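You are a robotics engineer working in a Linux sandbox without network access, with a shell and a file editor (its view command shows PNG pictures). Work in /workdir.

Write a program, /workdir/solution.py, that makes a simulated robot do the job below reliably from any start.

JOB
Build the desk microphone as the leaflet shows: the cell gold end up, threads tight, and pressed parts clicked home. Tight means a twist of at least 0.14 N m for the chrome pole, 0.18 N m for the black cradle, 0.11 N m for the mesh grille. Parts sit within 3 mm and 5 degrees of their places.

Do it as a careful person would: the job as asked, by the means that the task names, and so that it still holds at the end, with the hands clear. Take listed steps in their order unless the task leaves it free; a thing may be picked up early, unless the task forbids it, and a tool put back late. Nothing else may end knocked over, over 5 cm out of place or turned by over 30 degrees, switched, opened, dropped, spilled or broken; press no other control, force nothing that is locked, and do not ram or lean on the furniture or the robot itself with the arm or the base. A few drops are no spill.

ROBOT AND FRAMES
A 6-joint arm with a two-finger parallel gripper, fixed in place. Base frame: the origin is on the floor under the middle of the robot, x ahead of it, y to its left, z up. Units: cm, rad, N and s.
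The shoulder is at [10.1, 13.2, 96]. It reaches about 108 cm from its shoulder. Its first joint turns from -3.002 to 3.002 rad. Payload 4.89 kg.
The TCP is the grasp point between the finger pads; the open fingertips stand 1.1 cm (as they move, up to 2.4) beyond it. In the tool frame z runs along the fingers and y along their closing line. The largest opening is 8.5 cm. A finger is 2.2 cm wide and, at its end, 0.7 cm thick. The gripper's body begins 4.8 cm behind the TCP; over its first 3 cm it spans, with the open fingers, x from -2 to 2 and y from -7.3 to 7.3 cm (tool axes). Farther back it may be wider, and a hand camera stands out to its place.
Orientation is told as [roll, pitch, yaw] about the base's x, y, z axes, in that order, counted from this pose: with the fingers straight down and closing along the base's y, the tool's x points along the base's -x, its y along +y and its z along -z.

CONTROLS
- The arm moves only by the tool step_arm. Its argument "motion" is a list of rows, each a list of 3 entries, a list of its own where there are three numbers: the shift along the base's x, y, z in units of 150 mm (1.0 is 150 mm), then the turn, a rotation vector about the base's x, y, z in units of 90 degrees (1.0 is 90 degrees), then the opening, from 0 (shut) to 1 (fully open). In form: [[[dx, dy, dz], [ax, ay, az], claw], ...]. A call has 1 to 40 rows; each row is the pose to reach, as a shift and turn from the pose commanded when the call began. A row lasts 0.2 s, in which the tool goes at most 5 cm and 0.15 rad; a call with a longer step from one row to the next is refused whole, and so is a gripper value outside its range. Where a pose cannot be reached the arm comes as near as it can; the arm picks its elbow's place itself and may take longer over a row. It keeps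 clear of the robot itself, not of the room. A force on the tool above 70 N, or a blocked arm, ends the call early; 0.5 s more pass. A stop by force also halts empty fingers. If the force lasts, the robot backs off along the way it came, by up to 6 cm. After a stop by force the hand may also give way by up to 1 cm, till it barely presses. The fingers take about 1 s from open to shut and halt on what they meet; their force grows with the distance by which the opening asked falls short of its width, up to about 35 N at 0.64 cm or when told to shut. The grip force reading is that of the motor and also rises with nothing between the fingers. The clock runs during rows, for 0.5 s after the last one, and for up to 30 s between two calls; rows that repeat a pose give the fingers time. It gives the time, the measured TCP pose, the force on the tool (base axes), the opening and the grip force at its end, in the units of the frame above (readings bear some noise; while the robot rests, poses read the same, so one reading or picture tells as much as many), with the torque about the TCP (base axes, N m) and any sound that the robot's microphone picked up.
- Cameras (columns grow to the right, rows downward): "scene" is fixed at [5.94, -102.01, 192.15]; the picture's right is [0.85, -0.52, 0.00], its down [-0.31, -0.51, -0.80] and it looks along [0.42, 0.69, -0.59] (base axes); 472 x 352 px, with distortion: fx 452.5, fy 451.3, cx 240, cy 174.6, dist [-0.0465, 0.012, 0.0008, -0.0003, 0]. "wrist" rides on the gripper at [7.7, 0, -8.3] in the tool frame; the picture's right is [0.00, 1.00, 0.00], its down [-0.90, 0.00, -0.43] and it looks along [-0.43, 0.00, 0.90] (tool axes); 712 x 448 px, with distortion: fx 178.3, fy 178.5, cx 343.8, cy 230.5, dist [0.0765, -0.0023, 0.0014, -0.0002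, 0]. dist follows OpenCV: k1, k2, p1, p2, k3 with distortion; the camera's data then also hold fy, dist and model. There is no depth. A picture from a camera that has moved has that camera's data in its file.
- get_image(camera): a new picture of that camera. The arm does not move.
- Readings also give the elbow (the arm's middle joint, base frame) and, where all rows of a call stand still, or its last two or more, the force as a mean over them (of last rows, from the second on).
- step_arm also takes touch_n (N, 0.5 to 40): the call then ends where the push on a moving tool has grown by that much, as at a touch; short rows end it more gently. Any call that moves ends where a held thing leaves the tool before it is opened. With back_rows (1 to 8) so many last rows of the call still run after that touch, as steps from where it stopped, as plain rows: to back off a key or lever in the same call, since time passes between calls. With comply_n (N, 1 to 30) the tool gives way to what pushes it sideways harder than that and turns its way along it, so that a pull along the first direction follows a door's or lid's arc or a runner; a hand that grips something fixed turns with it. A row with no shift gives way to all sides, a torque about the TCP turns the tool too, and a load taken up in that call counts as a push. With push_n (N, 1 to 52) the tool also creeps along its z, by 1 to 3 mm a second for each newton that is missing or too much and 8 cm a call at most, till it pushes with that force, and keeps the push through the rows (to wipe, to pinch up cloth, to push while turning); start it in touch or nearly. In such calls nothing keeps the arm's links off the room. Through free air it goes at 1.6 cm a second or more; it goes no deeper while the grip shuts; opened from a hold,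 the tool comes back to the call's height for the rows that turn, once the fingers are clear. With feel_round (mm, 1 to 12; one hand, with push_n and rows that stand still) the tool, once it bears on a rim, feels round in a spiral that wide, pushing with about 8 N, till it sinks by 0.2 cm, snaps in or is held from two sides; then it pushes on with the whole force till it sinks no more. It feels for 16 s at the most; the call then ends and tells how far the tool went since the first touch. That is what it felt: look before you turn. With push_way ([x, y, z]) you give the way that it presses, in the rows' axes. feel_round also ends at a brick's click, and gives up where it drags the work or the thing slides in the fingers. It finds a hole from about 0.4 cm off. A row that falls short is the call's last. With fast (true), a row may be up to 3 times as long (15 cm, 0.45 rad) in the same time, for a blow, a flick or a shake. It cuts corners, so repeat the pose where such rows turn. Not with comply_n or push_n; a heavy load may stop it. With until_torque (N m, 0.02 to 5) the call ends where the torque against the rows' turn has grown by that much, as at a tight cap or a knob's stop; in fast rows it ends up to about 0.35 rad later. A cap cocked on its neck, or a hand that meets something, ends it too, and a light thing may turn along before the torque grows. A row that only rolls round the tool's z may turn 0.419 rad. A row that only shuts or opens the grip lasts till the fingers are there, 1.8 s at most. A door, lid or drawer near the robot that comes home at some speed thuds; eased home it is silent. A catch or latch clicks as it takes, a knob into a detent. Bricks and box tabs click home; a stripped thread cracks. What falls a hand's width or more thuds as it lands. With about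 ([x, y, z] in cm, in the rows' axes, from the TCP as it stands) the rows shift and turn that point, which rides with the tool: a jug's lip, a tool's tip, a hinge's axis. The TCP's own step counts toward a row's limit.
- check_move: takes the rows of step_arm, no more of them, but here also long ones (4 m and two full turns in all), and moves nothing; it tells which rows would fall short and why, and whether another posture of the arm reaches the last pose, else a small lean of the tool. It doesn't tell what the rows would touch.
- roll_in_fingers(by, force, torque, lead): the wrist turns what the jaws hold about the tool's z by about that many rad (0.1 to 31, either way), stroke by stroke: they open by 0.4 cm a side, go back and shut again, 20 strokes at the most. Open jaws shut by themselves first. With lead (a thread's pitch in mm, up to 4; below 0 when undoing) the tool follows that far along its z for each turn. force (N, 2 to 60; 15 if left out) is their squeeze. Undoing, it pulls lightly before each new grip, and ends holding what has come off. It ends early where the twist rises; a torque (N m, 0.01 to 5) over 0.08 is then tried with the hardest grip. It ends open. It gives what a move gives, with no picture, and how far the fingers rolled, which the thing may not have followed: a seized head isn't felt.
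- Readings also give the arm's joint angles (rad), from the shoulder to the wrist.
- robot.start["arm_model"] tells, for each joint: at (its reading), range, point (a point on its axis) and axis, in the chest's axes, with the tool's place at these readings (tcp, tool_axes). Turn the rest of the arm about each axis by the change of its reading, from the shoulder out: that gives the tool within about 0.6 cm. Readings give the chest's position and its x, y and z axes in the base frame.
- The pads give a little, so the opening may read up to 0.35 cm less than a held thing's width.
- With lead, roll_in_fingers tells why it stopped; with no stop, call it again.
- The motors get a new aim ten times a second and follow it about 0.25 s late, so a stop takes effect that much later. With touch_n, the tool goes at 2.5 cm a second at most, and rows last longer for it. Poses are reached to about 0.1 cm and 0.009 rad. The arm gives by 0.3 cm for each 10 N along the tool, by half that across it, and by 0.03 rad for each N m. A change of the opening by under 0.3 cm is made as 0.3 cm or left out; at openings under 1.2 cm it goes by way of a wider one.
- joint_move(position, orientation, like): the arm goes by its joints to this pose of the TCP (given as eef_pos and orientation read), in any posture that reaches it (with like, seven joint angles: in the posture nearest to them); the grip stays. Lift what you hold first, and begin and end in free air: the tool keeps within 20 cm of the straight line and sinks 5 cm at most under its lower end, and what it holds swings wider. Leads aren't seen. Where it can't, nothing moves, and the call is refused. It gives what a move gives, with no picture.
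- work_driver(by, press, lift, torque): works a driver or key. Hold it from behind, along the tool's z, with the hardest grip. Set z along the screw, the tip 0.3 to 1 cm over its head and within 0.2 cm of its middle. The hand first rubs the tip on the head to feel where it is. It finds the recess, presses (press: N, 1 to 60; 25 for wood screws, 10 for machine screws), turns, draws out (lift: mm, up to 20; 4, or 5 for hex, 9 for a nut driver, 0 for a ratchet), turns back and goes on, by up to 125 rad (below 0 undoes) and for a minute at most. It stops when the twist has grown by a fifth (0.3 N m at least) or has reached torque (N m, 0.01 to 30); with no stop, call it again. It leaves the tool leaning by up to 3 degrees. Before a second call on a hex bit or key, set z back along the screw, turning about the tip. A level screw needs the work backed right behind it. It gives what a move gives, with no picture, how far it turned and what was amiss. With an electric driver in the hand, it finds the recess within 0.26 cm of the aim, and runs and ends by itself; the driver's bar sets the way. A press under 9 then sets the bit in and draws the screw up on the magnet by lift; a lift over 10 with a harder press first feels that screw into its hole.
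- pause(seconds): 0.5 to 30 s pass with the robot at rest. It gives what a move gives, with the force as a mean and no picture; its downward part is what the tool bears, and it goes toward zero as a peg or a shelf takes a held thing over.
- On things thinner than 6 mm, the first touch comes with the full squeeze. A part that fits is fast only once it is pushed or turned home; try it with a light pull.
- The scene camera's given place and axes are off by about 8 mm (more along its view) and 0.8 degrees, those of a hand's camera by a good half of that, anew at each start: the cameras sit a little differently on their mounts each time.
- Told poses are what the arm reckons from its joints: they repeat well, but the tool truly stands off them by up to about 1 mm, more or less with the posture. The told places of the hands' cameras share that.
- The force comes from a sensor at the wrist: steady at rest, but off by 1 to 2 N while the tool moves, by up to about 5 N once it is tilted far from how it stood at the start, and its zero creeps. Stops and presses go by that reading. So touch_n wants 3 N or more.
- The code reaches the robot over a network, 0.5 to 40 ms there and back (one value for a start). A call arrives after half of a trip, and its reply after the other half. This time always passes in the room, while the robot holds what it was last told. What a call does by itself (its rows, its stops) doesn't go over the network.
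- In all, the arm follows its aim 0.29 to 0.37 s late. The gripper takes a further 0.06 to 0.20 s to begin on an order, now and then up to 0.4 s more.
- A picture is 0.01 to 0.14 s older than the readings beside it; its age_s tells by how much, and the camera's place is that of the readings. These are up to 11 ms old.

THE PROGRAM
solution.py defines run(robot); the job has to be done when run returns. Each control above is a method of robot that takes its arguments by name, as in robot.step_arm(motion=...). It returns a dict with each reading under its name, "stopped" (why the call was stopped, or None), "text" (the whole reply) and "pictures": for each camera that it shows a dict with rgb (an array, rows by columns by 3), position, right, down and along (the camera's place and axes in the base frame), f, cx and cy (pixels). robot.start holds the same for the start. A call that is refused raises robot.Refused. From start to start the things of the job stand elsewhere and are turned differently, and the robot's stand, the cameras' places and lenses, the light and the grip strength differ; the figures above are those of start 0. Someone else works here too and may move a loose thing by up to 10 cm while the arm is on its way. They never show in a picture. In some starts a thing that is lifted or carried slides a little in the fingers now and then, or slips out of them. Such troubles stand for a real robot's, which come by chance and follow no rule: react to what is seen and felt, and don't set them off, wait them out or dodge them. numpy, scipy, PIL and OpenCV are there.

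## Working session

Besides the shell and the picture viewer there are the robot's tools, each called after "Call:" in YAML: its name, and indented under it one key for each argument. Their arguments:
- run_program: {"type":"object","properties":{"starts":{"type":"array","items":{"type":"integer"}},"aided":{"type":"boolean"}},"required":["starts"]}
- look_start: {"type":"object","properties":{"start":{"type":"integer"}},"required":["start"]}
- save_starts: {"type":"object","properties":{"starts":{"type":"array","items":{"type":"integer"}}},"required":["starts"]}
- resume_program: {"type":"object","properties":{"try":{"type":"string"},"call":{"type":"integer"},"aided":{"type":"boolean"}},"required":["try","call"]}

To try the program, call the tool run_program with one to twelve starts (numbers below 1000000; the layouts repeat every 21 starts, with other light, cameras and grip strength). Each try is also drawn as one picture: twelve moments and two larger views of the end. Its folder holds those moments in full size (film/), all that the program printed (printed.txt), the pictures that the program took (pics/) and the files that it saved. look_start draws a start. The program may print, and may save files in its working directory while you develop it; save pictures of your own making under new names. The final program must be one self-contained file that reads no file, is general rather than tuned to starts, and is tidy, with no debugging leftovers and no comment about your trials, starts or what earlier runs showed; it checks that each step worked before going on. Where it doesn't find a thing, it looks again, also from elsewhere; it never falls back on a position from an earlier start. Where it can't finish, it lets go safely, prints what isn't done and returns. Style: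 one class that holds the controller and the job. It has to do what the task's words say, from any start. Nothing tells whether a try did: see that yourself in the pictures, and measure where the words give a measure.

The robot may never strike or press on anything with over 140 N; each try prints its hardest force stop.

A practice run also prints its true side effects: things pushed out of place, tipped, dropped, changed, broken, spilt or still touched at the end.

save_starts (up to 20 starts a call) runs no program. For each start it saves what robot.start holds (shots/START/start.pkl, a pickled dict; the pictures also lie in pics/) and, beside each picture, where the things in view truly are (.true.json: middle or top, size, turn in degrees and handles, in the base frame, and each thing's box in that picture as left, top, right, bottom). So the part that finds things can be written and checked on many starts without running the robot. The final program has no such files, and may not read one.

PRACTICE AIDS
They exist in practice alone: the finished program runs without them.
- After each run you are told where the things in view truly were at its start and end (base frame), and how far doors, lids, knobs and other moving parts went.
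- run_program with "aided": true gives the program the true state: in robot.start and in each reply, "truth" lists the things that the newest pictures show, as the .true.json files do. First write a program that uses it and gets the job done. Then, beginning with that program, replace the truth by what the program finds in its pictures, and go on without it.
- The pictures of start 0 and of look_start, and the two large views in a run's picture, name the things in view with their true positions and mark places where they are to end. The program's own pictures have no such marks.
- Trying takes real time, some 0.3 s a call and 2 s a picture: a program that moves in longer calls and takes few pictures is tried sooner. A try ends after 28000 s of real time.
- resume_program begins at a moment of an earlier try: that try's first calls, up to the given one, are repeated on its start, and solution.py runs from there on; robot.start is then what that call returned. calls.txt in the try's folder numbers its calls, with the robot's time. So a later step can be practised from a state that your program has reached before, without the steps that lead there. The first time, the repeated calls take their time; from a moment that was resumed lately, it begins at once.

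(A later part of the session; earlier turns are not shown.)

```bash
cd /workdir; cat src/c_cam.py src/d_fit.py
```

```text
# ---------------------------------------------------------------- pictures

def project(view, points):
    """Pixels of points in the base frame."""
    local = ((points - view.at[:3, 3]) @ view.at[:3, :3]).astype(np.float32)
    depth = np.maximum(local[..., 2], 1e-3)
    x, y = np.clip(local[..., 0] / depth, -3, 3), np.clip(local[..., 1] / depth, -3, 3)
    k1, k2, p1, p2, k3 = view.dist
    r2 = x * x + y * y
    gain = 1 + r2 * (k1 + r2 * (k2 + r2 * k3)) + 2 * (p1 * y + p2 * x)
    fx, fy, cx, cy = view.lens
    return np.stack([fx * (x * gain + p2 * r2) + cx, fy * (y * gain + p1 * r2) + cy], -1)


def sight_lines(view, pixels):
    """Directions of pixels in the camera's frame."""
    fx, fy, cx, cy = view.lens
    flat = cv2.undistortPointsIter(np.reshape(pixels, (-1, 1, 2)).astype(float), np.array([[fx, 0, cx], [0, fy, cy], [0, 0, 1]]),
                                   np.array(view.dist), None, None, (3, 40, 1e-8))[:, 0]
    return np.c_[flat, np.ones(len(flat))]


def sample(image, pixels):
    """Bilinear values of an image, zero outside it."""
    flat = pixels.reshape(-1, 2).astype(np.float32)
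    rows = np.r_[flat, np.zeros((1024 - len(flat) % 1024, 2), np.float32)].reshape(-1, 1024, 2)
    values = cv2.remap(image, rows, None, cv2.INTER_LINEAR).reshape((-1,) + image.shape[2:])
    return values[:len(flat)].reshape(pixels.shape[:-1] + image.shape[2:])


def hidden(view, points, solids):
    """Which points lie behind one of the solids."""
    way = view.at[:3, 3] - points
    reach, way = length(way), unit(way)
    gone, behind = np.full(len(points), 0.3), np.zeros(len(points), bool)
    for _ in range(16):
        gap = distance(solids, points + way * np.minimum(gone, reach)[:, None])
        behind |= gap < -0.08
        gone += np.maximum(gap, 0.35)
    return behind


def outline(view, body, at):
    """Which crease samples of a body show as lines in the picture."""
    eye = (view.at[:3, 3] - at[:3, 3]) @ at[:3, :3]
    way = eye - body.creases[:, :3]
    one, other = (np.einsum('ij,ij->i', way, body.creases[:, k:k + 3]) > 0 for k in (6, 9))
    return (one != other) | (one & other & (body.creases[:, 13] > 0))


def on_table(view, pixels):
    way = sight_lines(view, pixels) @ view.at[:3, :3].T
    return view.at[:3, 3] + way * ((TABLE - view.at[2, 3]) / np.minimum(way[:, 2], -1e-3))[:, None]


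def covered(view, clouds):
    """Which pixels lie within the outline of one of the clouds of points."""
    mask = np.zeros(view.rgb.shape[:2], np.uint8)
    for points in clouds:
        points = points[(points - view.at[:3, 3]) @ view.at[:3, 2] > 1]
        if len(points):
            cv2.fillConvexPoly(mask, cv2.convexHull(np.round(project(view, points)).astype(np.int32)), 1)
    return mask > 0


def mask_hand(view, margin):
    """Marks the pixels that the gripper leaves open."""
    corners = unit(np.array([way for way in product((-1, 0, 1), repeat=3) if any(way)], float))
    balls = hand_balls(view.opening)[:-2]
    view.open = np.float32(~covered(view, carry(view.tool, balls[:, None, :3] + corners * (balls[:, 3, None, None] + margin))))


def explained(view, things):
    """A picture in which the colours that known things account for speak for nothing else."""
    colours = view.colours.copy()
    for name, at in things.items():
        body, motley = SHAPES[name], name in ('leaflet', 'fern', 'pen pot')
        inside = covered(view, map(edge_points, placed(body.solids if name == 'leaflet' else body.bulk, at)))
        chances = [log_chance(colours[inside, :3], k) for k in (range(len(LOOKS)) if motley else body.finishes)]
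        colours[inside, 3] = np.max([colours[inside, 3], *chances], 0)
    return SimpleNamespace(**{**vars(view), 'colours': colours})


def develop(view, is_top):
    """Expresses a picture's colours relative to the wooden top, which cancels exposure and colour cast."""
    rgb = cv2.GaussianBlur(view.rgb.astype(np.float32), (0, 0), 0.7)
    pixels = np.mgrid[4:rgb.shape[1]:8, 4:rgb.shape[0]:8].reshape(2, -1).T
    seen = sample(rgb, pixels)
    wooden = uncovered(view, pixels) & (seen[:, 0] > 1.15 * seen[:, 2]) & (seen[:, 0] < 1.55 * seen[:, 1]) & (seen[:, 0] > 45)
    top = wooden & is_top(on_table(view, pixels))
    rgb /= np.median(seen[next((choice for choice in (top, wooden) if choice.sum() > 30), slice(None))], 0) + 1e-3
    grey = rgb.mean(2, keepdims=True)
    view.tones = grey / np.float32(np.sqrt(3)) + 2 * (rgb - grey)
    colours = np.log(rgb + .08) - np.float32(np.log(1.08))
    colours = colours @ np.float32([[1 / 3, 1, -.5], [1 / 3, 0, 1], [1 / 3, -1, -.5]])
    usual = sum((.7 if name == 'wood' else .3 / len(LOOKS)) * np.exp(log_chance(colours, k)) for k, name in enumerate(LOOKS))
    view.colours = np.dstack([colours, np.log(usual)])


def log_chance(colours, finish):
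    look = np.float32(list(LOOKS.values()))[finish]
    off = (colours - look[..., :3]) / look[..., 3:]
    return -4 * np.log1p(np.einsum('...i,...i->...', off, off) / 5) - np.log(look[..., 3:].prod(-1))


def uncovered(view, pixels):
    return sample(view.open, pixels) > 0.99


# ---------------------------------------------------------------- finding things

EDGE_STEP, EDGE_WORTH = 0.3, 12.0


def likeness(view, pixels, finish):
    """Log odds that pixels show the given finishes."""
    seen = sample(view.colours, pixels)
    return np.clip(log_chance(seen[..., :3], finish) - seen[..., 3], -3, 3)


def faces_seen(view, faces, poses):
    """The places of face samples, the pixels that each covers and its finish. Chrome that mirrors the top can't be seen."""
    points, normals = carry(poses, faces[:, :3]), faces[:, 3:6] @ np.swapaxes(poses[..., :3, :3], -1, -2)
    way = view.at[:3, 3] - points
    facing, finish = np.sum(way * normals, -1), faces[:, 7].astype(int)
    mirrors = np.isin(finish, METALS) & (2 * facing * normals[..., 2] < way[..., 2])
    area = faces[:, 6] * np.maximum(facing, 0) / length(way) ** 3 * view.lens[0] ** 2 * ~(mirrors & (finish == METALS[0]))
    return points, area, np.where(mirrors, FINISHES.index('mirror'), finish)


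def marks(view, body, at, solids, count, rng):
    """Samples of the faces and lines of a body that a picture should show, with their weights."""
    solids = solids + placed(body.solids, at)

    def choose(rows, shown):
        shown = np.flatnonzero(shown)
        rows = rows[rng.permutation(shown)[:count]]
        points = carry(at, rows[:, :3])
        keep = uncovered(view, project(view, points)) & ~hidden(view, points, solids)
        return rows[keep], points[keep], len(shown) / max(len(rows), 1)

    faces, _, share = choose(body.faces, faces_seen(view, body.faces, at)[1] > 0)
    _, area, finish = faces_seen(view, faces, at)
    area *= share
    lines, points, share = choose(body.creases, outline(view, body, at))
    along = (project(view, points + .05 * lines[:, 3:6] @ at[:3, :3].T) - project(view, points)) / .05
    return SimpleNamespace(view=view, faces=faces[:, :3], finish=finish, area=area, lines=lines[:, :3],
                           across=unit(along)[:, ::-1] * [1, -1], span=share * lines[:, 12] * length(along))


def agreement(seen, poses, reach=1.0):
    """How well the colours and the lines of a picture agree with a body at each of the poses."""
    view = seen.view
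    colours = likeness(view, project(view, carry(poses, seen.faces)), seen.finish) @ seen.area
    pixels = project(view, carry(poses, seen.lines))
    step = length(sample(view.tones, pixels + reach * seen.across) - sample(view.tones, pixels - reach * seen.across))
    return colours, (step / (step + EDGE_STEP)) @ seen.span


def freedoms(shifts=(), turns=()):
    return np.array([np.r_[shift, 0, 0, 0] for shift in shifts] + [np.r_[0, 0, 0, vector] for vector in turns])


def on_top(shift, yaw):
    """The freedom of a thing that rests on the top."""
    return freedoms([shift * X, shift * Y], [yaw * Z])


def middle(body, at):
    return at[..., :3, 3] + body.height / 2 * at[..., :3, 2]


def fit(views, body, at, freedom, solids=(), count=160, rounds=10):
    """The pose near a guess that agrees best with the pictures.

    Each row of freedom is a likely error of the guess: a shift and a turn about the body's middle.
    """
    rng = np.random.default_rng(0)
    pivot, best, spread = middle(body, at), np.zeros(len(freedom)), np.eye(len(freedom))

    def moved(amounts):
        change = amounts @ freedom
        axes = turn(change[..., 3:])
        return pose(pivot + change[..., :3] - axes @ pivot, axes) @ at

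    seen = [marks(view, body, at, list(solids), count, rng) for view in views]
    for stage in range(rounds):
        if stage == rounds // 2:
            seen = [marks(view, body, moved(best), list(solids), count, rng) for view in views]
        tries = rng.multivariate_normal(np.zeros(len(best)), spread, 10 * len(best) + 10)
        tries = np.clip(best + np.r_[tries, -tries], -4, 4)
        poses, reach = moved(tries), 2.0 if stage < rounds // 3 else 1.0
        score = sum(colours + EDGE_WORTH / reach * lines for colours, lines in (agreement(one, poses, reach) for one in seen))
        elite = tries[np.argsort(-score)[:len(tries) // 7]]
        spread = .25 * spread + .75 * (elite - best).T @ (elite - best) / len(elite)
        best = elite.mean(0)
    at = moved(best)
    colours, lines = np.sum([agreement(one, at) for one in seen], 0)
    area, span = sum(one.area.sum() for one in seen), sum(one.span.sum() for one in seen)
    colour, sharpness = colours / max(area, 1), lines / max(span, 1)
    return SimpleNamespace(at=at, score=colours + EDGE_WORTH * lines, area=area, colour=colour, lines=sharpness,
                           quality=colour + 8 * sharpness)


def rests(name, yaws):
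    """The ways in which a thing can rest over the origin, each in so many turns as matter."""
    body, spin = SHAPES[name], spins(yaws)
    upright = pose(.8 * Z if name == 'shield' else 0 * Z)
    ways = [spin @ upright if name in ('block', 'books', 'shield') else upright[None]]
    if name in PARTS:
        ways.append(spin @ pose((-body.heart, 0, body.radius), about(Y, np.pi / 2)))
    if name in ('cradle', 'barrel', 'cell', 'capsule', 'grille'):
        ways.append(pose([body.height * Z], about(X, np.pi)))
    return ways


def ground(spots, things):
    """Frames on what would bear a part over spots of the top: the top itself, the books, the block or the base's slope."""
    frames = pose(spots)
    for name in things.keys() & {'books', 'block'}:
        frames[distance(placed(SHAPES[name].solids, things[name]), spots + Z) < 0, 2, 3] += SHAPES[name].height
    if 'base' in things:
        out = spots - things['base'][:3, 3]
        on = length(out) < SHAPES['base'].radius
        frames[on] = pose(spots[on] + np.outer(1.91 - .187 * length(out[on]), Z), turn(.185 * np.cross(Z, unit(out[on]))))
    return frames


def candidates(views, name, frames, solids):
    """Resting poses of a thing on those frames where the pictures show its colours and nothing else is."""
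    body, poses = SHAPES[name], []
    around = about(Z, np.arange(4) * np.pi / 2) @ X * (body.radius + 1.5)

    def shows(view, points):
        pixels = project(view, points)
        return uncovered(view, pixels) * np.max([likeness(view, pixels, k) for k in body.finishes], 0)

    for way in rests(name, 16):
        hearts = carry(frames @ way[0], body.heart * Z[None])
        promise = sum(shows(view, hearts)[:, 0] - shows(view, hearts + around).mean(1) / 3 for view in views)
        poses.extend((frames[np.argsort(-promise)[:6000 // len(way)], None] @ way).reshape(-1, 4, 4))
    points = carry(np.array(poses), body.faces[::len(body.faces) // 16, :3])
    return np.array(poses)[np.sum(distance(solids, points) < -.3, 1) < 3]


def varied(poses, body, most):
    """The leading poses, but only so many that point one way in one hand's breadth of the top."""
    counts, keep = {}, []
    for kind in map(tuple, np.c_[middle(body, poses)[:, :2] // 5, np.round(poses[:, :3, 2] * 1.3)]):
        counts[kind] = counts.get(kind, 0) + 1
        keep.append(counts[kind] <= most)
    return poses[np.array(keep, bool)]


def search(views, body, poses, solids, count=10):
    """Fits that start from the likeliest of many rough poses, each placed or turned unlike those before it."""
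    rng, found = np.random.default_rng(0), []

    def colour_score(view):
        points, area, finish = faces_seen(view, faces, poses)
        pixels = project(view, points)
        return np.sum(area / faces[:, 6] * uncovered(view, pixels) * likeness(view, pixels, finish), 1)

    for samples in (30, 200):
        faces = body.faces[rng.choice(len(body.faces), samples, p=body.faces[:, 6] / body.faces[:, 6].sum())]
        poses = varied(poses[np.argsort(-sum(map(colour_score, views)))], body, 12)[:1000]
    while len(poses) and len(found) < count:
        found.append(fit(views, body, poses[0], on_top(.4 + body.radius / 20, .15), solids, 100, 6))
        poses = poses[(length(middle(body, poses) - middle(body, poses[0])) > 3) | (poses[:, :3, 2] @ poses[0, :3, 2] < .6)]
    return found


def spots_on(at, half_depth, half_width, step):
    """A grid of points about the origin of a level frame."""
    return carry(at, np.mgrid[-half_depth:half_depth:step, -half_width:half_width:step, 0:1].reshape(3, -1).T)


def bareness(views, points):
    """Mean log odds that the pictures show bare wood at points of the top."""
    seen = [(uncovered(view, pixels), likeness(view, pixels, 0)) for view in views for pixels in [project(view, points)]]
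    return (sum(shown * odds for shown, odds in seen) - 1) / (sum(shown for shown, _ in seen) + .3)


def find_top(views, leaflet):
    """The wooden top as a flat box, from the steps in the pictures at its front edge and ends."""
    frames = leaflet @ pose(-15 * X, about(Z, np.arange(-.2, .2, .015)))
    maps = bareness(views, spots_on(frames, 30, 90, .5)).reshape(-1, 120, 360)
    across = maps[:, :, 100:280].mean(2)
    k, front = np.unravel_index(np.argmax(across[:, 2:60] - across[:, :58]), (len(frames), 58))
    right, left = np.flatnonzero(np.percentile(maps[k, front + 3:front + 25], 70, axis=0) > -1.3)[[0, -1]] / 2 - 90
    front, back = (front + 1) / 2 - 30, 25
    return solid(frames[k] @ pose(((front + back) / 2, (left + right) / 2, 0)), (back - front) / 2, 0, (left - right) / 2)


def calibrated(views, things, mount):
    """The hand camera's offset from its told place that makes the pictures of things agree."""
    names, sightings = list(things), []
    for view, (k, name) in product(views, enumerate(names)):
        body, at = SHAPES[name], things[name]
        others = [one for other in names if other != name for one in placed(SHAPES[other].solids, things[other])]
        way = middle(body, at) - view.at[:3, 3]
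        across = unit(np.cross(way, view.at[:3, 1]))
        found = fit([view], body, at, freedoms([.25 * across, .25 * unit(np.cross(way, across))]), others, rounds=8)
        whole = faces_seen(view, body.faces, at)[1].sum()
        if found.area > .7 * whole and found.colour > .8:
            sightings.append((view.told, unit((middle(body, found.at) - view.at[:3, 3]) @ view.at[:3, :3]), k))
    if len(sightings) < 12:
        return mount
    told, ways, which = (np.array(column) for column in zip(*sightings))
    places = np.array([middle(SHAPES[name], things[name]) for name in names])

    def misses(x):
        eyes = told @ pose(x[:3], turn(x[3:6]))
        points = places + np.c_[x[6:].reshape(-1, 2), np.zeros(len(names))]
        seen = unit(np.einsum('ni,nij->nj', points[which] - eyes[:, :3, 3], eyes[:, :3, :3]))
        return np.r_[(seen - ways).ravel() / .002, x[:3] / .5, x[3:6] / .01, x[6:]]

    x = least_squares(misses, np.zeros(6 + 2 * len(names)), loss='soft_l1').x
    return pose(x[:3], turn(x[3:6]))
```

```bash
cd /workdir; cat src/e_plan.py
```

```text
# ---------------------------------------------------------------- the parts and how to hold them

OPEN, GAPE, LIFT, SLIDE, MARGIN = 8.5, 1.7, 3.0, 3.5, 0.3


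def spec(width, stretch, tip, seat, loose, fixing, tight=0.0, shut=0.0, probe=0.0):
    """What the hand has to know of a part.

    width, stretch: the width by which it is held, and the stretch of its axis that has this width
    tip: the height of the fingertips on it when it is held from above
    seat, loose: the height of its foot over the top when it is fixed, and how far above that it rests before
    tight: the least twist for its thread
    shut, probe: the openings that hold it and that touch its top
    """
    return SimpleNamespace(width=width, stretch=stretch, tip=tip, seat=seat, loose=loose, fixing=fixing, tight=tight, shut=shut, probe=probe)


PARTS = {
    'pole': spec(2.2, (0, 6), 2.6, 2.2, .6, 'screw', tight=.14),
    'ring': spec(3.2, (0, .9), .2, 8.2, 0, 'lay', probe=1.8),
    'cradle': spec(4.8, (1.4, 4.2), 1.3, 9.1, .6, 'screw', tight=.18, probe=3.6),
    'barrel': spec(3.8, (.3, 6.9), 3.2, 10.9, .15, 'press'),
    'cell': spec(1.4, (0, 5), 3.7, 15.5, .3, 'lay'),
    'capsule': spec(2.8, (0, 3), .5, 18.7, .15, 'press'),
    'grille': spec(4.3, (0, 4.2), .6, 17.85, .4, 'screw', tight=.11),
    'shield': spec(1.6, (1.4, 4.4), 2.0, 1.7, .25, 'press'),
}
ROUND = [name for name in PARTS if name != 'shield']


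def seat(name):
    """A part's place in the frame of the base."""
    return pose(PARTS[name].seat * Z + SOCKET * (name == 'shield'))


def stack(names):
    """The model of the base with the named parts on its axis."""
    bodies = [(SHAPES['base'], 0)] + [(SHAPES[name], PARTS[name].seat) for name in names]
    pieces = [[np.c_[rows[:, :3] + height * Z, rows[:, 3:]] for rows in (body.faces, body.creases)] for body, height in bodies]
    solids = [one for body, height in bodies for one in placed(body.solids, pose(height * Z))]
    return shape(pieces, solids, SHAPES['base'].radius, max(body.height + height for body, height in bodies))


def upright(at):
    return at[..., 2, 2] > .95


def grasp(name, pitch, height, depth):
    """The tool's pose in a part's frame with the fingertips so deep past that height of its axis."""
    axes = hand_axes(0, pitch)
    return pose(height * Z + (depth - fingertip(PARTS[name].width)) * axes[:, 2], axes)


def grasps(name, pitches):
    """The ways to hold a part at those pitches, all round it, and how firm each is."""
    part, found = PARTS[name], []
    axis, body = np.outer(np.arange(*part.stretch, .05), Z), hand_balls(part.width)
    body = body[body[:, 3] > .8]
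    radii = body[:, 3] - .15 + .08 * np.maximum(length(body[:, :3]) - 6, 0)
    for pitch, height, depth in product(pitches, np.linspace(part.stretch[0], part.stretch[1] + 1.5, 11), (-1.8, -1.3, -.8, -.5, -.2, .1, .4, .8, 1.3, 2)):
        tool = grasp(name, pitch * DEGREE, height, depth)
        across, _, along = (carry(np.linalg.inv(tool), axis) - fingertip(part.width) * Z).T
        pinched = axis[(abs(across) < PAD_HALF_WIDTH - .3) & (along < 0) & (along > -PAD_LENGTH), 2]
        if .05 * len(pinched) > min(.9, .5 * np.ptp(part.stretch)) and np.all(
                distance(SHAPES[name].solids, carry(drawn_back(tool, [0, 1.5, 3]), body[:, :3])) > radii):
            found.append((tool, .5 * min(.05 * len(pinched), 2.8) - .15 * abs(pinched.mean() - np.mean(part.stretch)) + .2 * min(depth, 1)))
    tools, firmness = map(np.array, zip(*found))
    return (spins(48)[:, None] @ tools).reshape(-1, 4, 4), np.tile(firmness, 48)


# ---------------------------------------------------------------- planning

def room(tools, opening, solids, load=np.zeros((0, 3))):
    """The least clearance of arm, hand and load (points in the tool frame) at each tool pose; negative where it won't do.

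    The hand's balls grow with their distance from the fingers. The gap to the top, which is well known, counts threefold,
    and the joints' leeway counts as a gap too.
    """
    joints, hand = joints_for(tools), hand_balls(opening)
    points = np.r_[hand[:, :3], load]
    radii = np.r_[hand[:, 3] + .05 * np.maximum(length(hand[:, :3]) - 5, 0), np.zeros(len(load))]
    result = np.minimum(20 * leeway(joints), 3 * np.min(tools[..., 2, :3] @ points.T + tools[..., 2, 3:] - radii - TABLE, -1))
    usable = result > -1
    arm = arm_at(joints[usable])[1]
    arm_gaps = np.minimum(distance(solids, arm), arm[..., 2] - TABLE) - ARM_RADII
    for point in load[length(load) > 9][::4]:
        arm_gaps[:, :-5] = np.minimum(arm_gaps, length(arm - carry(tools[usable], point[None])) - ARM_RADII)[:, :-5]
    gaps = distance(solids, carry(tools[usable], points)) - radii
    result[usable] = np.minimum(result[usable], np.minimum(gaps.min(-1), arm_gaps.min(-1)))
    return result


def drawn_back(tools, by):
    return tools @ pose(np.multiply.outer(-np.asarray(by, float), Z))


def lead(name, holds):
    """How far the open hand has to draw back from a grasp to be clear of the part."""
    points = carry(np.linalg.inv(holds), SHAPES[name].faces[::37, :3])
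    return np.max(np.where(abs(points[..., 0]) < 2, fingertip(PARTS[name].width) - points[..., 2], 0), -1) + 1.5


def room_to_handle(name, at, holds, solids):
    """The clearance for the open hand to come and go along its fingers, and for the shut hand to go up and down."""
    tools, width = at @ holds, PARTS[name].width
    result = np.where((tools[:, 2, 2] < -.25) & (abs(tools[:, 2, 1]) < .3), 9.0, -9.0)
    leads = np.zeros(len(tools))
    leads[result > 0] = lead(name, holds[result > 0] if holds.ndim == 3 else holds)
    for back, up, gape in ((0, 0, 0), (0, 0, GAPE), (0, LIFT, 0), (.35, 0, GAPE), (.7, 0, GAPE), (1, 0, GAPE)):
        usable = result > 0
        there = shifted(drawn_back(tools[usable], back * leads[usable]), up * Z)
        arm = carry(np.broadcast_to(np.linalg.inv(at), tools.shape)[usable], arm_at(joints_for(there))[1] - up * Z)
        result[usable] = np.min([result[usable], room(there, width + gape, solids), np.min(distance(SHAPES[name].solids, arm) - ARM_RADII, -1)], 0)
    return result


def plan_centring(name, at, solids, margin=MARGIN):
    """Two grasps from above, a quarter turn apart, that centre a standing part in the fingers, or None."""
    holds = spins(24) @ grasp(name, 0, PARTS[name].tip, 0)
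    gaps, rolls = np.minimum(room_to_handle(name, at, holds, solids), 1.5), joints_for(at @ holds)[:, 5]
    pairs = [[k, (k + 6) % 24] for k in range(24) if abs(rolls[k] - rolls[(k + 6) % 24]) < 2]
    best = max(pairs, key=lambda pair: gaps[pair].sum() + 3 * gaps[pair].min() - .1 * abs(rolls[pair[1]]))
    return holds[best] if upright(at) and gaps[best].min() > margin else None


def plan_transfer(name, at, pitches, goals, costs, solids, whim):
    """A grasp that takes a part from its pose to a goal, and that goal, or None.

    Each row of goals has its cost. The whim gives random numbers that vary the choice.
    """
    def ease(tools, gaps):
        worth = np.interp(gaps, (0, MARGIN, 1.2), (-6, .6, 2.4)) + tools[:, 2, 2] ** 2 - 3 * abs(tools[:, 2, 1])
        return np.where(gaps > 0, worth, -np.inf)

    holds, worth = grasps(name, sorted({side * pitch for pitch in pitches for side in (-1, 1)}))
    goals, costs = goals.reshape(-1, 4, 4), np.repeat(costs + whim(len(costs)), goals.shape[1])
    worth += ease(at @ holds, room_to_handle(name, at, holds, solids)) + whim(len(holds))
    best, best_worth, tried = None, -np.inf, {}
    for k in np.argsort(-worth):
        if not len(goals) or worth[k] + 3.4 - costs.min() <= best_worth:
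            break
        lean = (*np.round(holds[k, :3, 2], 1), holds[k, 2, 0] > 0)
        tried[lean] = tried.get(lean, 0) + 1
        if tried[lean] <= max(3, 40 // len(goals)):
            total = worth[k] + ease(goals @ holds[k], room_to_handle(name, goals, holds[k], solids)) - costs
            if total.max() > best_worth:
                best, best_worth = (holds[k], goals[total.argmax()]), total.max()
    return best


def rotation_between(start, end):
    return Rotation.from_matrix(np.reshape(end[..., :3, :3] @ np.swapaxes(start[..., :3, :3], -1, -2), (-1, 3, 3))).as_rotvec()


def straight(start, end, step, angle_step=.12):
    """Poses at even steps along a line, the end included."""
    shift, swing = end[:3, 3] - start[:3, 3], rotation_between(start, end)[0]
    count = int(max(length(shift) / step, length(swing) / angle_step)) + 1
    share = np.arange(1, count + 1)[:, None] / count
    return pose(start[:3, 3] + share * shift, turn(share * swing) @ start[:3, :3])


def through(stations):
    """Tool poses, a row's step apart, as the joints go evenly from station to station."""
    poses = []
    for start, end in zip(stations, stations[1:]):
        fine = arm_at(np.linspace(start, end, 9))[0]
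        steps = max(length(np.diff(fine[:, :3, 3], axis=0)).max() / 2.5, length(rotation_between(fine[:-1], fine[1:])).max() / .125)
        poses.extend(arm_at(np.linspace(start, end, int(8 * steps) + 2)[1:])[0])
    return np.array(poses)


def way_out(tool, clearance, rng):
    """Joint angles along a way up from between things, each step to where there is most room."""
    stations = []
    for _ in range(24):
        steps = rng.normal(size=(80, 6))
        tries = pose(tool[:3, 3] + .6 * steps[:, :3] + Z, turn(steps[:, 3:] * [.04, .04, .07]) @ tool[:3, :3])
        tool = tries[np.argmax(np.minimum(clearance(tries), 4) + .15 * steps[:, 2] - .03 * length(steps) ** 2)]
        stations.append(joints_for(tool))
    return stations


def route(start, goal, clearance, cruise, rng):
    """A clear way between tool poses, at the cruising height or as little above it as can be, or None."""
    ends = np.array([start, goal])
    inward = unit((SHOULDER - ends[:, :3, 3]) * [1, 1, 0])
    rise = max(*ends[:, 2, 3], cruise) - ends[:, 2, 3]

    def plain_ways():
        if ends[:, 2, 3].min() > cruise or length((goal - start)[:3, 3]) < 5:
            yield []
        for back, up in sorted(product((0, 6, 14, 24), (0, 3, 7, 12, 18, 25, 32)), key=lambda way: 2 * way[0] + way[1]):
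            yield joints_for(shifted(ends, np.outer(rise + up, Z) + back * inward))
        yield []

    def winding_ways():
        outs = [way_out(end, clearance, rng) for end in ends]
        for first, second in sorted(product((2, 5, 10, 16, 24), repeat=2), key=sum):
            yield outs[0][:first] + outs[1][:second][::-1]
        for back, up in product((8, 20), (0, 12)):
            between = shifted(arm_at(np.array([outs[0][-1], outs[1][-1]]))[0], up * Z + back * inward)
            yield outs[0] + list(joints_for(between)) + outs[1][::-1]

    at_ends, best, least_lack = clearance(ends), None, np.inf
    for ways in (plain_ways, winding_ways, winding_ways, winding_ways) * bool(at_ends[1] > -.4):
        for stations in (way for way in ways() if all(leeway(joints) > 0 for joints in way)):
            poses = through([joints_for(start), *stations, joints_for(goal)])
            away = length(poses[:, None, :3, 3] - ends[:, :3, 3])
            gaps, ramp = clearance(poses), np.min(at_ends + .2 * away, 1) - .25
            lack = np.max(np.minimum(ramp, 2) - gaps)
            if lack <= 0:
                return poses
            if lack < least_lack and np.all(gaps > np.minimum(ramp, .4)):
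                best, least_lack = poses, lack
        if best is not None and ways is winding_ways:
            break
    return best
```

```bash
cd /workdir; sed -n 1,330p src/f_job.py
```

```text
# ---------------------------------------------------------------- the job

CAMERA = np.array([7.7, 0.0, -8.2])
# The camera's place in the leaflet's frame, and the hand's yaw and pitch in degrees.
VIEWPOINTS = [(-48, 6, 28, 0, 45), (-32, 32, 38, -10, 15), (-24, 34, 38, -70, 0), (-26, 22, 37, 0, -5), (-32, 5, 38, 0, 15),
              (-26, -15, 38, 0, 0), (-32, -28, 38, 10, 15), (-24, -36, 38, 70, 0)]
SEARCH_ORDER = [('base', 'fern', 'books', 'cradle', 'capsule', 'ring'), ('shield', 'pen pot', 'block', 'barrel', 'grille', 'cell', 'pole')]
ATTEMPTS = 8
DOWN = [0, 0, -1]


def plain_to_see(name, found):
    """Whether a fit shows the thing; the microphone's parts have to show their lines as well as their colours."""
    return found.quality > 2.2 and found.lines > .22 if name in ('base', *PARTS) else found.colour > .3


class Setback(Exception):
    """A step has not gone as planned."""


class MicrophoneBuilder:
    """Drives the arm and builds the microphone, part by part."""

    def __init__(self, robot):
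        self.robot, self.reply, self.rng = robot, robot.start, np.random.default_rng(0)
        self.opening = OPEN
        self.mount = np.eye(4)                          # the hand camera's offset from its told place
        self.top, self.walls = None, []
        self.things, self.built = {}, []
        self.leads = {}                                 # other places for each thing that has not been seen from close up
        self.held, self.hold, self.gripped = None, None, 0    # the part in the hand, the tool's pose in its frame, the opening on it
        self.offered, self.clicked, self.setbacks = False, False, 0    # how it stands with the part whose turn it is

    # ------------------------------------------------------------ moving

    @property
    def tool(self):
        return pose(self.reply['eef_pos'], Rotation.from_euler('xyz', self.reply['orientation']).as_matrix() @ hand_axes(0))

    def move(self, poses, still=3, **options):
        """Goes through tool poses in one call. Tells whether a touch or twist that was asked for has ended it."""
        tool, poses = self.tool, np.array([*poses] + [poses[-1]] * still)
        rows = zip((poses[:, :3, 3] - tool[:3, 3]) / 15, rotation_between(tool, poses) / (np.pi / 2))
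        try:
            self.reply = self.robot.step_arm(motion=[[shift.tolist(), swing.tolist(), self.opening / OPEN] for shift, swing in rows], **options)
        except self.robot.Refused as refusal:
            raise Setback(f'a move was refused: {refusal}')
        stop = self.reply['stopped'] or ''
        self.clicked |= self.offered and 'snap' in self.reply['text']
        if self.held and ('left the tool' in stop or self.reply['opening'] < self.gripped - .45):
            name, self.reply = self.held, self.robot.pause(seconds=.5)
            self.gripped = self.reply['opening']
            if self.gripped < self.opening + .3:
                self.offered, self.held = self.over_seat(), None
                self.forget(name)
            raise Setback(f'the {name} has slipped')
        if stop and (not options or 'blocked' in stop) or 'leant' in self.reply['text']:
            raise Setback(stop or 'the arm has met something')
        if not options and length((poses[-1] - self.tool)[:3, 3]) > 1:
            raise Setback('the arm has fallen short')
        return bool(stop)

    def follow(self, poses, rows=20, **options):
        """Goes through any number of poses, until something asked for ends it."""
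        return any(self.move(poses[k:k + rows], **options) for k in range(0, len(poses), rows))

    def glide(self, goal):
        self.follow(straight(self.tool, goal, 1.5))

    def settle(self, goal):
        """Goes to a pose close by and takes up what the play in the joints leaves of the move."""
        for _ in range(3):
            if length((goal - self.tool)[:3, 3]) > .04 or length((goal - self.tool)[:3, 2]) > .007:
                self.glide(goal)

    def feel_towards(self, goal, slow=1.5, force=4):
        """Goes straight to a pose, the last stretch slowly, and tells whether a touch has ended it."""
        way = (goal - self.tool)[:3, 3]
        near = shifted(goal, -unit(way) * min(slow, length(way)))
        return self.follow(np.r_[straight(self.tool, near, .45), straight(near, goal, .15)], 37, touch_n=force)

    def press(self, force):
        """Pushes slowly down on what the tool bears on, until the force is reached."""
        self.move(straight(self.tool, shifted(self.tool, -2.5 * Z), .07), touch_n=force)
        self.ease()

    def ease(self):
        """Lets the tool just bear on what is under it."""
        self.move([self.tool], 8, push_n=1.5, push_way=DOWN)

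    def rolled(self, angle, step):
        """The poses, in stretches that suit a call, by which the tool turns about its own axis."""
        count = int(abs(angle) / step) + 1
        for rows in np.array_split(np.arange(count), int(abs(angle) / min(2.4, 34 * step)) + 1):
            yield self.tool @ pose(0 * Z, about(Z, angle / count * np.arange(1, len(rows) + 1)))

    def grip(self, opening):
        self.opening = opening
        self.move([self.tool], 0)

    def obstacles(self, *but):
        return self.walls + [one for name, at in self.things.items() if name not in but for one in placed(SHAPES[name].bulk, at)]

    def travel(self, goal, opening=None, avoid=()):
        """Goes to a pose through free air, setting the opening on the way. Room is left for a held part to slide."""
        solids, opening = self.obstacles(self.held) + list(avoid), self.opening if opening is None else opening
        widest = min(max(self.reply['opening'], opening), OPEN)
        load = carry(np.linalg.inv(self.hold), SHAPES[self.held].faces[::12, :3]) if self.held else jaw_space(widest)

        def clearance(tools):
            gaps = room(tools, widest, solids + [solid(TABLE * Z, 300, .3)], load)
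            if self.held:
                return np.minimum(gaps, np.maximum(distance(solids, carry(tools, load) - SLIDE * Z).min(-1) + 1.6, 1))
            return gaps

        poses = route(self.tool, goal, clearance, 0 if self.held else TABLE + 12, self.rng)
        if poses is None:
            raise Setback('there is no clear way')
        self.opening = opening
        self.follow(poses)

    # ------------------------------------------------------------ looking

    def look(self, is_top=None):
        picture = self.robot.get_image(camera='wrist')['pictures']['wrist']
        told = pose(picture['position'], np.column_stack([picture[key] for key in ('right', 'down', 'along')]))
        view = SimpleNamespace(rgb=picture['rgb'], told=told, at=told @ self.mount, dist=[float(k) for k in picture['dist']],
                               lens=[float(picture[key]) for key in ('f', 'fy', 'cx', 'cy')], tool=self.tool, opening=self.reply['opening'])
        mask_hand(view, .15)
        develop(view, is_top or self.before_leaflet)
        return view

    def before_leaflet(self, points):
        ahead, aside, _ = carry(np.linalg.inv(self.things['leaflet']), points).T
        return (ahead > -29) & (ahead < -10) & (abs(aside) < 45)

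    def screens(self, *but):
        """The solids that may hide something in a picture."""
        things = {**self.things, self.held: self.tool @ np.linalg.inv(self.hold)} if self.held else self.things
        return [one for name, at in things.items() if name not in but for one in placed(SHAPES[name].solids, at)]

    def find_leaflet(self):
        """Looks for the leaflet, which stands behind the parts, first where the room's camera is aimed."""
        camera = self.robot.start['pictures']['scene']
        aim = camera['position'] + (TABLE - camera['position'][2]) / camera['along'][2] * np.array(camera['along'])
        for swing in (0, .3, -.3, .7, -.7):
            spot = SHOULDER + about(Z, swing) @ (aim - SHOULDER)
            bearing = heading(spot - SHOULDER)
            self.travel(pose(SHOULDER + about(Z, bearing) @ [55, 0, 26], hand_axes(bearing, .45)), OPEN)
            view = self.look(lambda points: length(points - spot) < 25)
            spots = spots_on(pose(spot, about(Z, bearing)) @ pose(20 * X), 30, 45, 2)
            poses = pose(spots[:, None], about(Z, bearing + np.arange(-.7, .7, .08))).reshape(-1, 4, 4)
            found = max(search([view], SHAPES['leaflet'], poses, []), key=lambda found: found.quality * found.area ** .2)
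            found = fit([view], SHAPES['leaflet'], found.at, on_top(.7, .05))
            if found.colour > .4 and found.lines > .25:
                self.things['leaflet'] = found.at
                return
        raise Setback('the leaflet is not to be seen')

    def tour(self, offset):
        """Pictures of the whole top, taken from above everything on it."""
        leaflet, views = self.things['leaflet'], []
        for *place, yaw, pitch in VIEWPOINTS:
            tool = leaflet @ pose(place + offset, hand_axes(yaw * DEGREE, pitch * DEGREE)) @ pose(-CAMERA)
            while joints_for(tool)[2] < .35:
                tool = shifted(tool, unit((SHOULDER - tool[:3, 3]) * [1, 1, 0]))
            self.travel(tool, OPEN, [solid(leaflet @ pose(-12 * X), 22, 24.5, 90)] * bool(views))
            views.append(self.look())
        return views

    def survey(self, name):
        """Finds the top and everything on it but a part that may be on the base, and looks from elsewhere for what is missing."""
        if 'leaflet' not in self.things:
            self.find_leaflet()
        skipped = [name] * (self.offered and name != 'shield')
        for offset in ([0, 0, 0], [4, 9, 0], [-3, -9, 0]):
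            self.take_stock(self.tour(np.array(offset)), skipped)
            if all(part in self.things or part in skipped for part in ('base', *PARTS)):
                return
        for needed in ('base', name):
            if needed not in (*self.things, *skipped):
                self.setbacks += ATTEMPTS // 3
                raise Setback(f'the {needed} is not to be seen')

    def take_stock(self, views, skipped):
        self.put('leaflet', self.refit('leaflet', views, .8).at)
        at, depth, width, _ = self.top = self.top or find_top(views, self.things['leaflet'])
        self.walls = [solid(at @ pose((depth + 20) * X), 20, 200, 200)] + [solid(at @ pose(side * (width + 19) * Y), 200, 200, 20) for side in (-1, 1)]
        for name in [name for name in self.things if name not in ('leaflet', *self.built)]:
            if name in skipped or not plain_to_see(name, self.refit(name, views, .2)):
                self.forget(name)
        for names in SEARCH_ORDER:
            for name in names:
                if name not in (*self.things, *self.built, *skipped):
                    self.locate(name, views)
            small = {name: at for name, at in self.things.items() if name == 'base' or name in PARTS}
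            self.mount = calibrated(views, small, self.mount)
            for view in views:
                view.at = view.told @ self.mount
                mask_hand(view, .1)
            for name in [name for name in self.things if name not in self.built]:
                self.put(name, self.refit(name, views, .2).at)

    def sightings(self, name, views, spots):
        """Fits of a thing over spots of the top, in pictures in which the other things are accounted for."""
        others = {other: at for other, at in self.things.items() if other != name}
        views, frames = [explained(view, others) for view in views], ground(spots, others if name in ROUND else {})
        return search(views, SHAPES[name], candidates(views, name, frames, self.obstacles(name)), self.screens(name))

    def locate(self, name, views):
        """Searches the whole top for a thing. Other places where it might be are kept as leads."""
        body, (at, depth, width, _) = SHAPES[name], self.top
        spots = spots_on(at, depth, width - 5, max(.6, body.radius / 4))
        if name == 'block' and 'shield' in self.things and upright(self.things['shield']):
            spots = spots[length(spots - self.things['shield'][:3, 3]) < 7]
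        fits, places = sorted(self.sightings(name, views, spots), key=lambda found: -found.quality * found.area ** .2), []
        while fits and fits[0].quality > 1.2:
            near = [length(middle(body, found.at) - middle(body, fits[0].at)) < 3 + body.height / 3 for found in fits]
            places.append(max(compress(fits, near), key=lambda found: found.score).at)
            fits = list(compress(fits, np.logical_not(near)))
        if places:
            found = fit(views, body, places[0], on_top(.3 + body.radius / 50, .05), self.screens())
            if name in PARTS or plain_to_see(name, found):
                self.put(name, found.at)
                self.leads[name] = places[1:3]

    def put(self, name, at):
        """Notes where a thing is; what is built goes with the base."""
        self.things[name] = at
        if name == 'base':
            self.things.update({part: at @ seat(part) for part in self.built})

    def forget(self, name):
        for lost in [name] + self.built * (name == 'base'):
            del self.things[lost]

    def refit(self, name, views, shift, yaw=.05):
        at = self.things[name]
        round_and_upright = name not in ('shield', 'block', 'books', 'leaflet') and abs(at[2, 2]) > .95
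        return fit(views, SHAPES[name], at, on_top(shift, 0 if round_and_upright else yaw), self.screens(name))

    def confirm(self, name, views, shift=.3, yaw=.05):
        """A thing's pose as pictures from close up show it."""
        found = self.refit(name, views, shift, yaw)
        if not plain_to_see(name, found):
            raise Setback(f'the {name} is not where it was')
        return found.at

    def overhead(self, at, height):
        """Poses of the tool all round an axis, so high over its foot, leaning as little as the reach allows."""
        leans = turn(np.outer(np.arange(0, .5, .04), unit(np.cross(at[:3, 3] - SHOULDER, Z) * [1, 1, 0])))
        return first_in_reach(pose(at[:3, 3] + height * Z, leans @ hand_axes(heading(at[:3, 3])))) @ spins(24)

    def look_down(self, at, height):
        """Pictures of a standing thing from two opposite sides, which cancels the camera's errors."""
        tools, views = self.overhead(at, height + 4), []
        gaps, rolls = np.minimum(room(tools, OPEN, self.obstacles()), 2), joints_for(tools)[:, 5]
        first = np.argmax(np.minimum(gaps, np.roll(gaps, 12)) - .1 * abs(abs(rolls) - np.pi / 2) - .01 * abs(rolls - joints_for(self.tool)[5]))
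        for tool in tools[[first, first - 12]]:
            self.travel(tool, OPEN)
            views.append(self.look())
        return views

    def examine(self, name):
        """Measures the axis of the base with what is built on it, and with the next part if that has been offered."""
        names = [self.built] + [self.built + [name]] * (self.offered and name != 'shield')
        for _ in range(3):
            base = self.things['base']
            views = self.look_down(base, stack(names[-1]).height)
            fits = max(([fit([view], stack(parts), base, on_top(.15, 0), self.screens('base', *names[-1]), 400) for view in views]
                        for parts in names), key=lambda pair: sum(found.score for found in pair))
            if not all(plain_to_see('base', found) for found in fits):
                break
            self.put('base', np.mean([found.at for found in fits], 0))
            if length((self.things['base'] - base)[:3, 3]) < .35:
                return
        raise Setback('the base is not where it was')

    def study(self, point, away):
        """Slanting pictures of a point from up to three sides that lie far apart."""
        for further, pitch in product((0, 3, 7, 12), (.6, .4)):
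            tools = drawn_back(pose(point) @ spins(24) @ pose(0 * Z, hand_axes(0, pitch)), away + further)
            tools = tools[room(tools, 6, self.obstacles(), jaw_space(6)) > 1.2]
            if len(tools) > 2:
                break
        else:
            raise Setback('there is no room for a close look')
        sides = tools[:, :3, 2] * [1, 1, 0]
        apart = length(sides[:, None] - sides) ** .5
        trio = np.unravel_index(np.argmax(apart[:, :, None] + apart[:, None] + apart), apart.shape + (len(tools),))
        views = []
        for tool in sorted(tools[list(set(trio))], key=lambda tool: joints_for(tool)[5]):
            self.travel(tool, 6)
            views.append(self.look())
        return views

    def inspect(self, name):
        """Makes out from close up how a part rests. Where it is not there, the other leads are followed up."""
        body = SHAPES[name]
        for self.things[name] in [self.things[name], *self.leads.pop(name, [])]:
            heart = carry(self.things[name], body.heart * Z[None])[0]
            views = self.study(heart, 7)
            fits = self.sightings(name, views, spots_on(pose((*heart[:2], TABLE)), 3, 3, .6))
            if fits:
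                flat = fit(views, body, max(fits, key=lambda found: found.score).at, on_top(.2, .05), self.screens(name))
                propped = fit(views, body, flat.at, freedoms(.4 * np.eye(3), .15 * np.eye(3)), self.screens(name), rounds=16)
                found = propped if propped.score > flat.score + .15 * abs(flat.score) else flat
                if plain_to_see(name, found):
                    return self.put(name, found.at)
        self.forget(name)
        raise Setback(f'the {name} is not where it was')

    def find_socket(self):
        """Finds which way the base is turned."""
        body, base = SHAPES['socket'], self.things['base']
        views, screens = self.study(base[:3, 3] + 2 * Z, 15), self.screens()

        def score(at):
            seen = [marks(view, body, at, screens, 200, self.rng) for view in views]
            colours, lines = np.sum([agreement(one, at, 1.5) for one in seen], 0)
            return colours / sum(one.area.sum() + 1 for one in seen) + 8 * lines / sum(one.span.sum() + 1 for one in seen)

        base = max(base @ spins(90), key=score)
        views += self.study(carry(base, SOCKET + 2.5 * Z[None])[0], 7)
        found = fit(views, body, base, on_top(0, .02), screens, 400)
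        if not plain_to_see('base', found):
            raise Setback('the socket is not to be seen')
        self.put('base', found.at)
```

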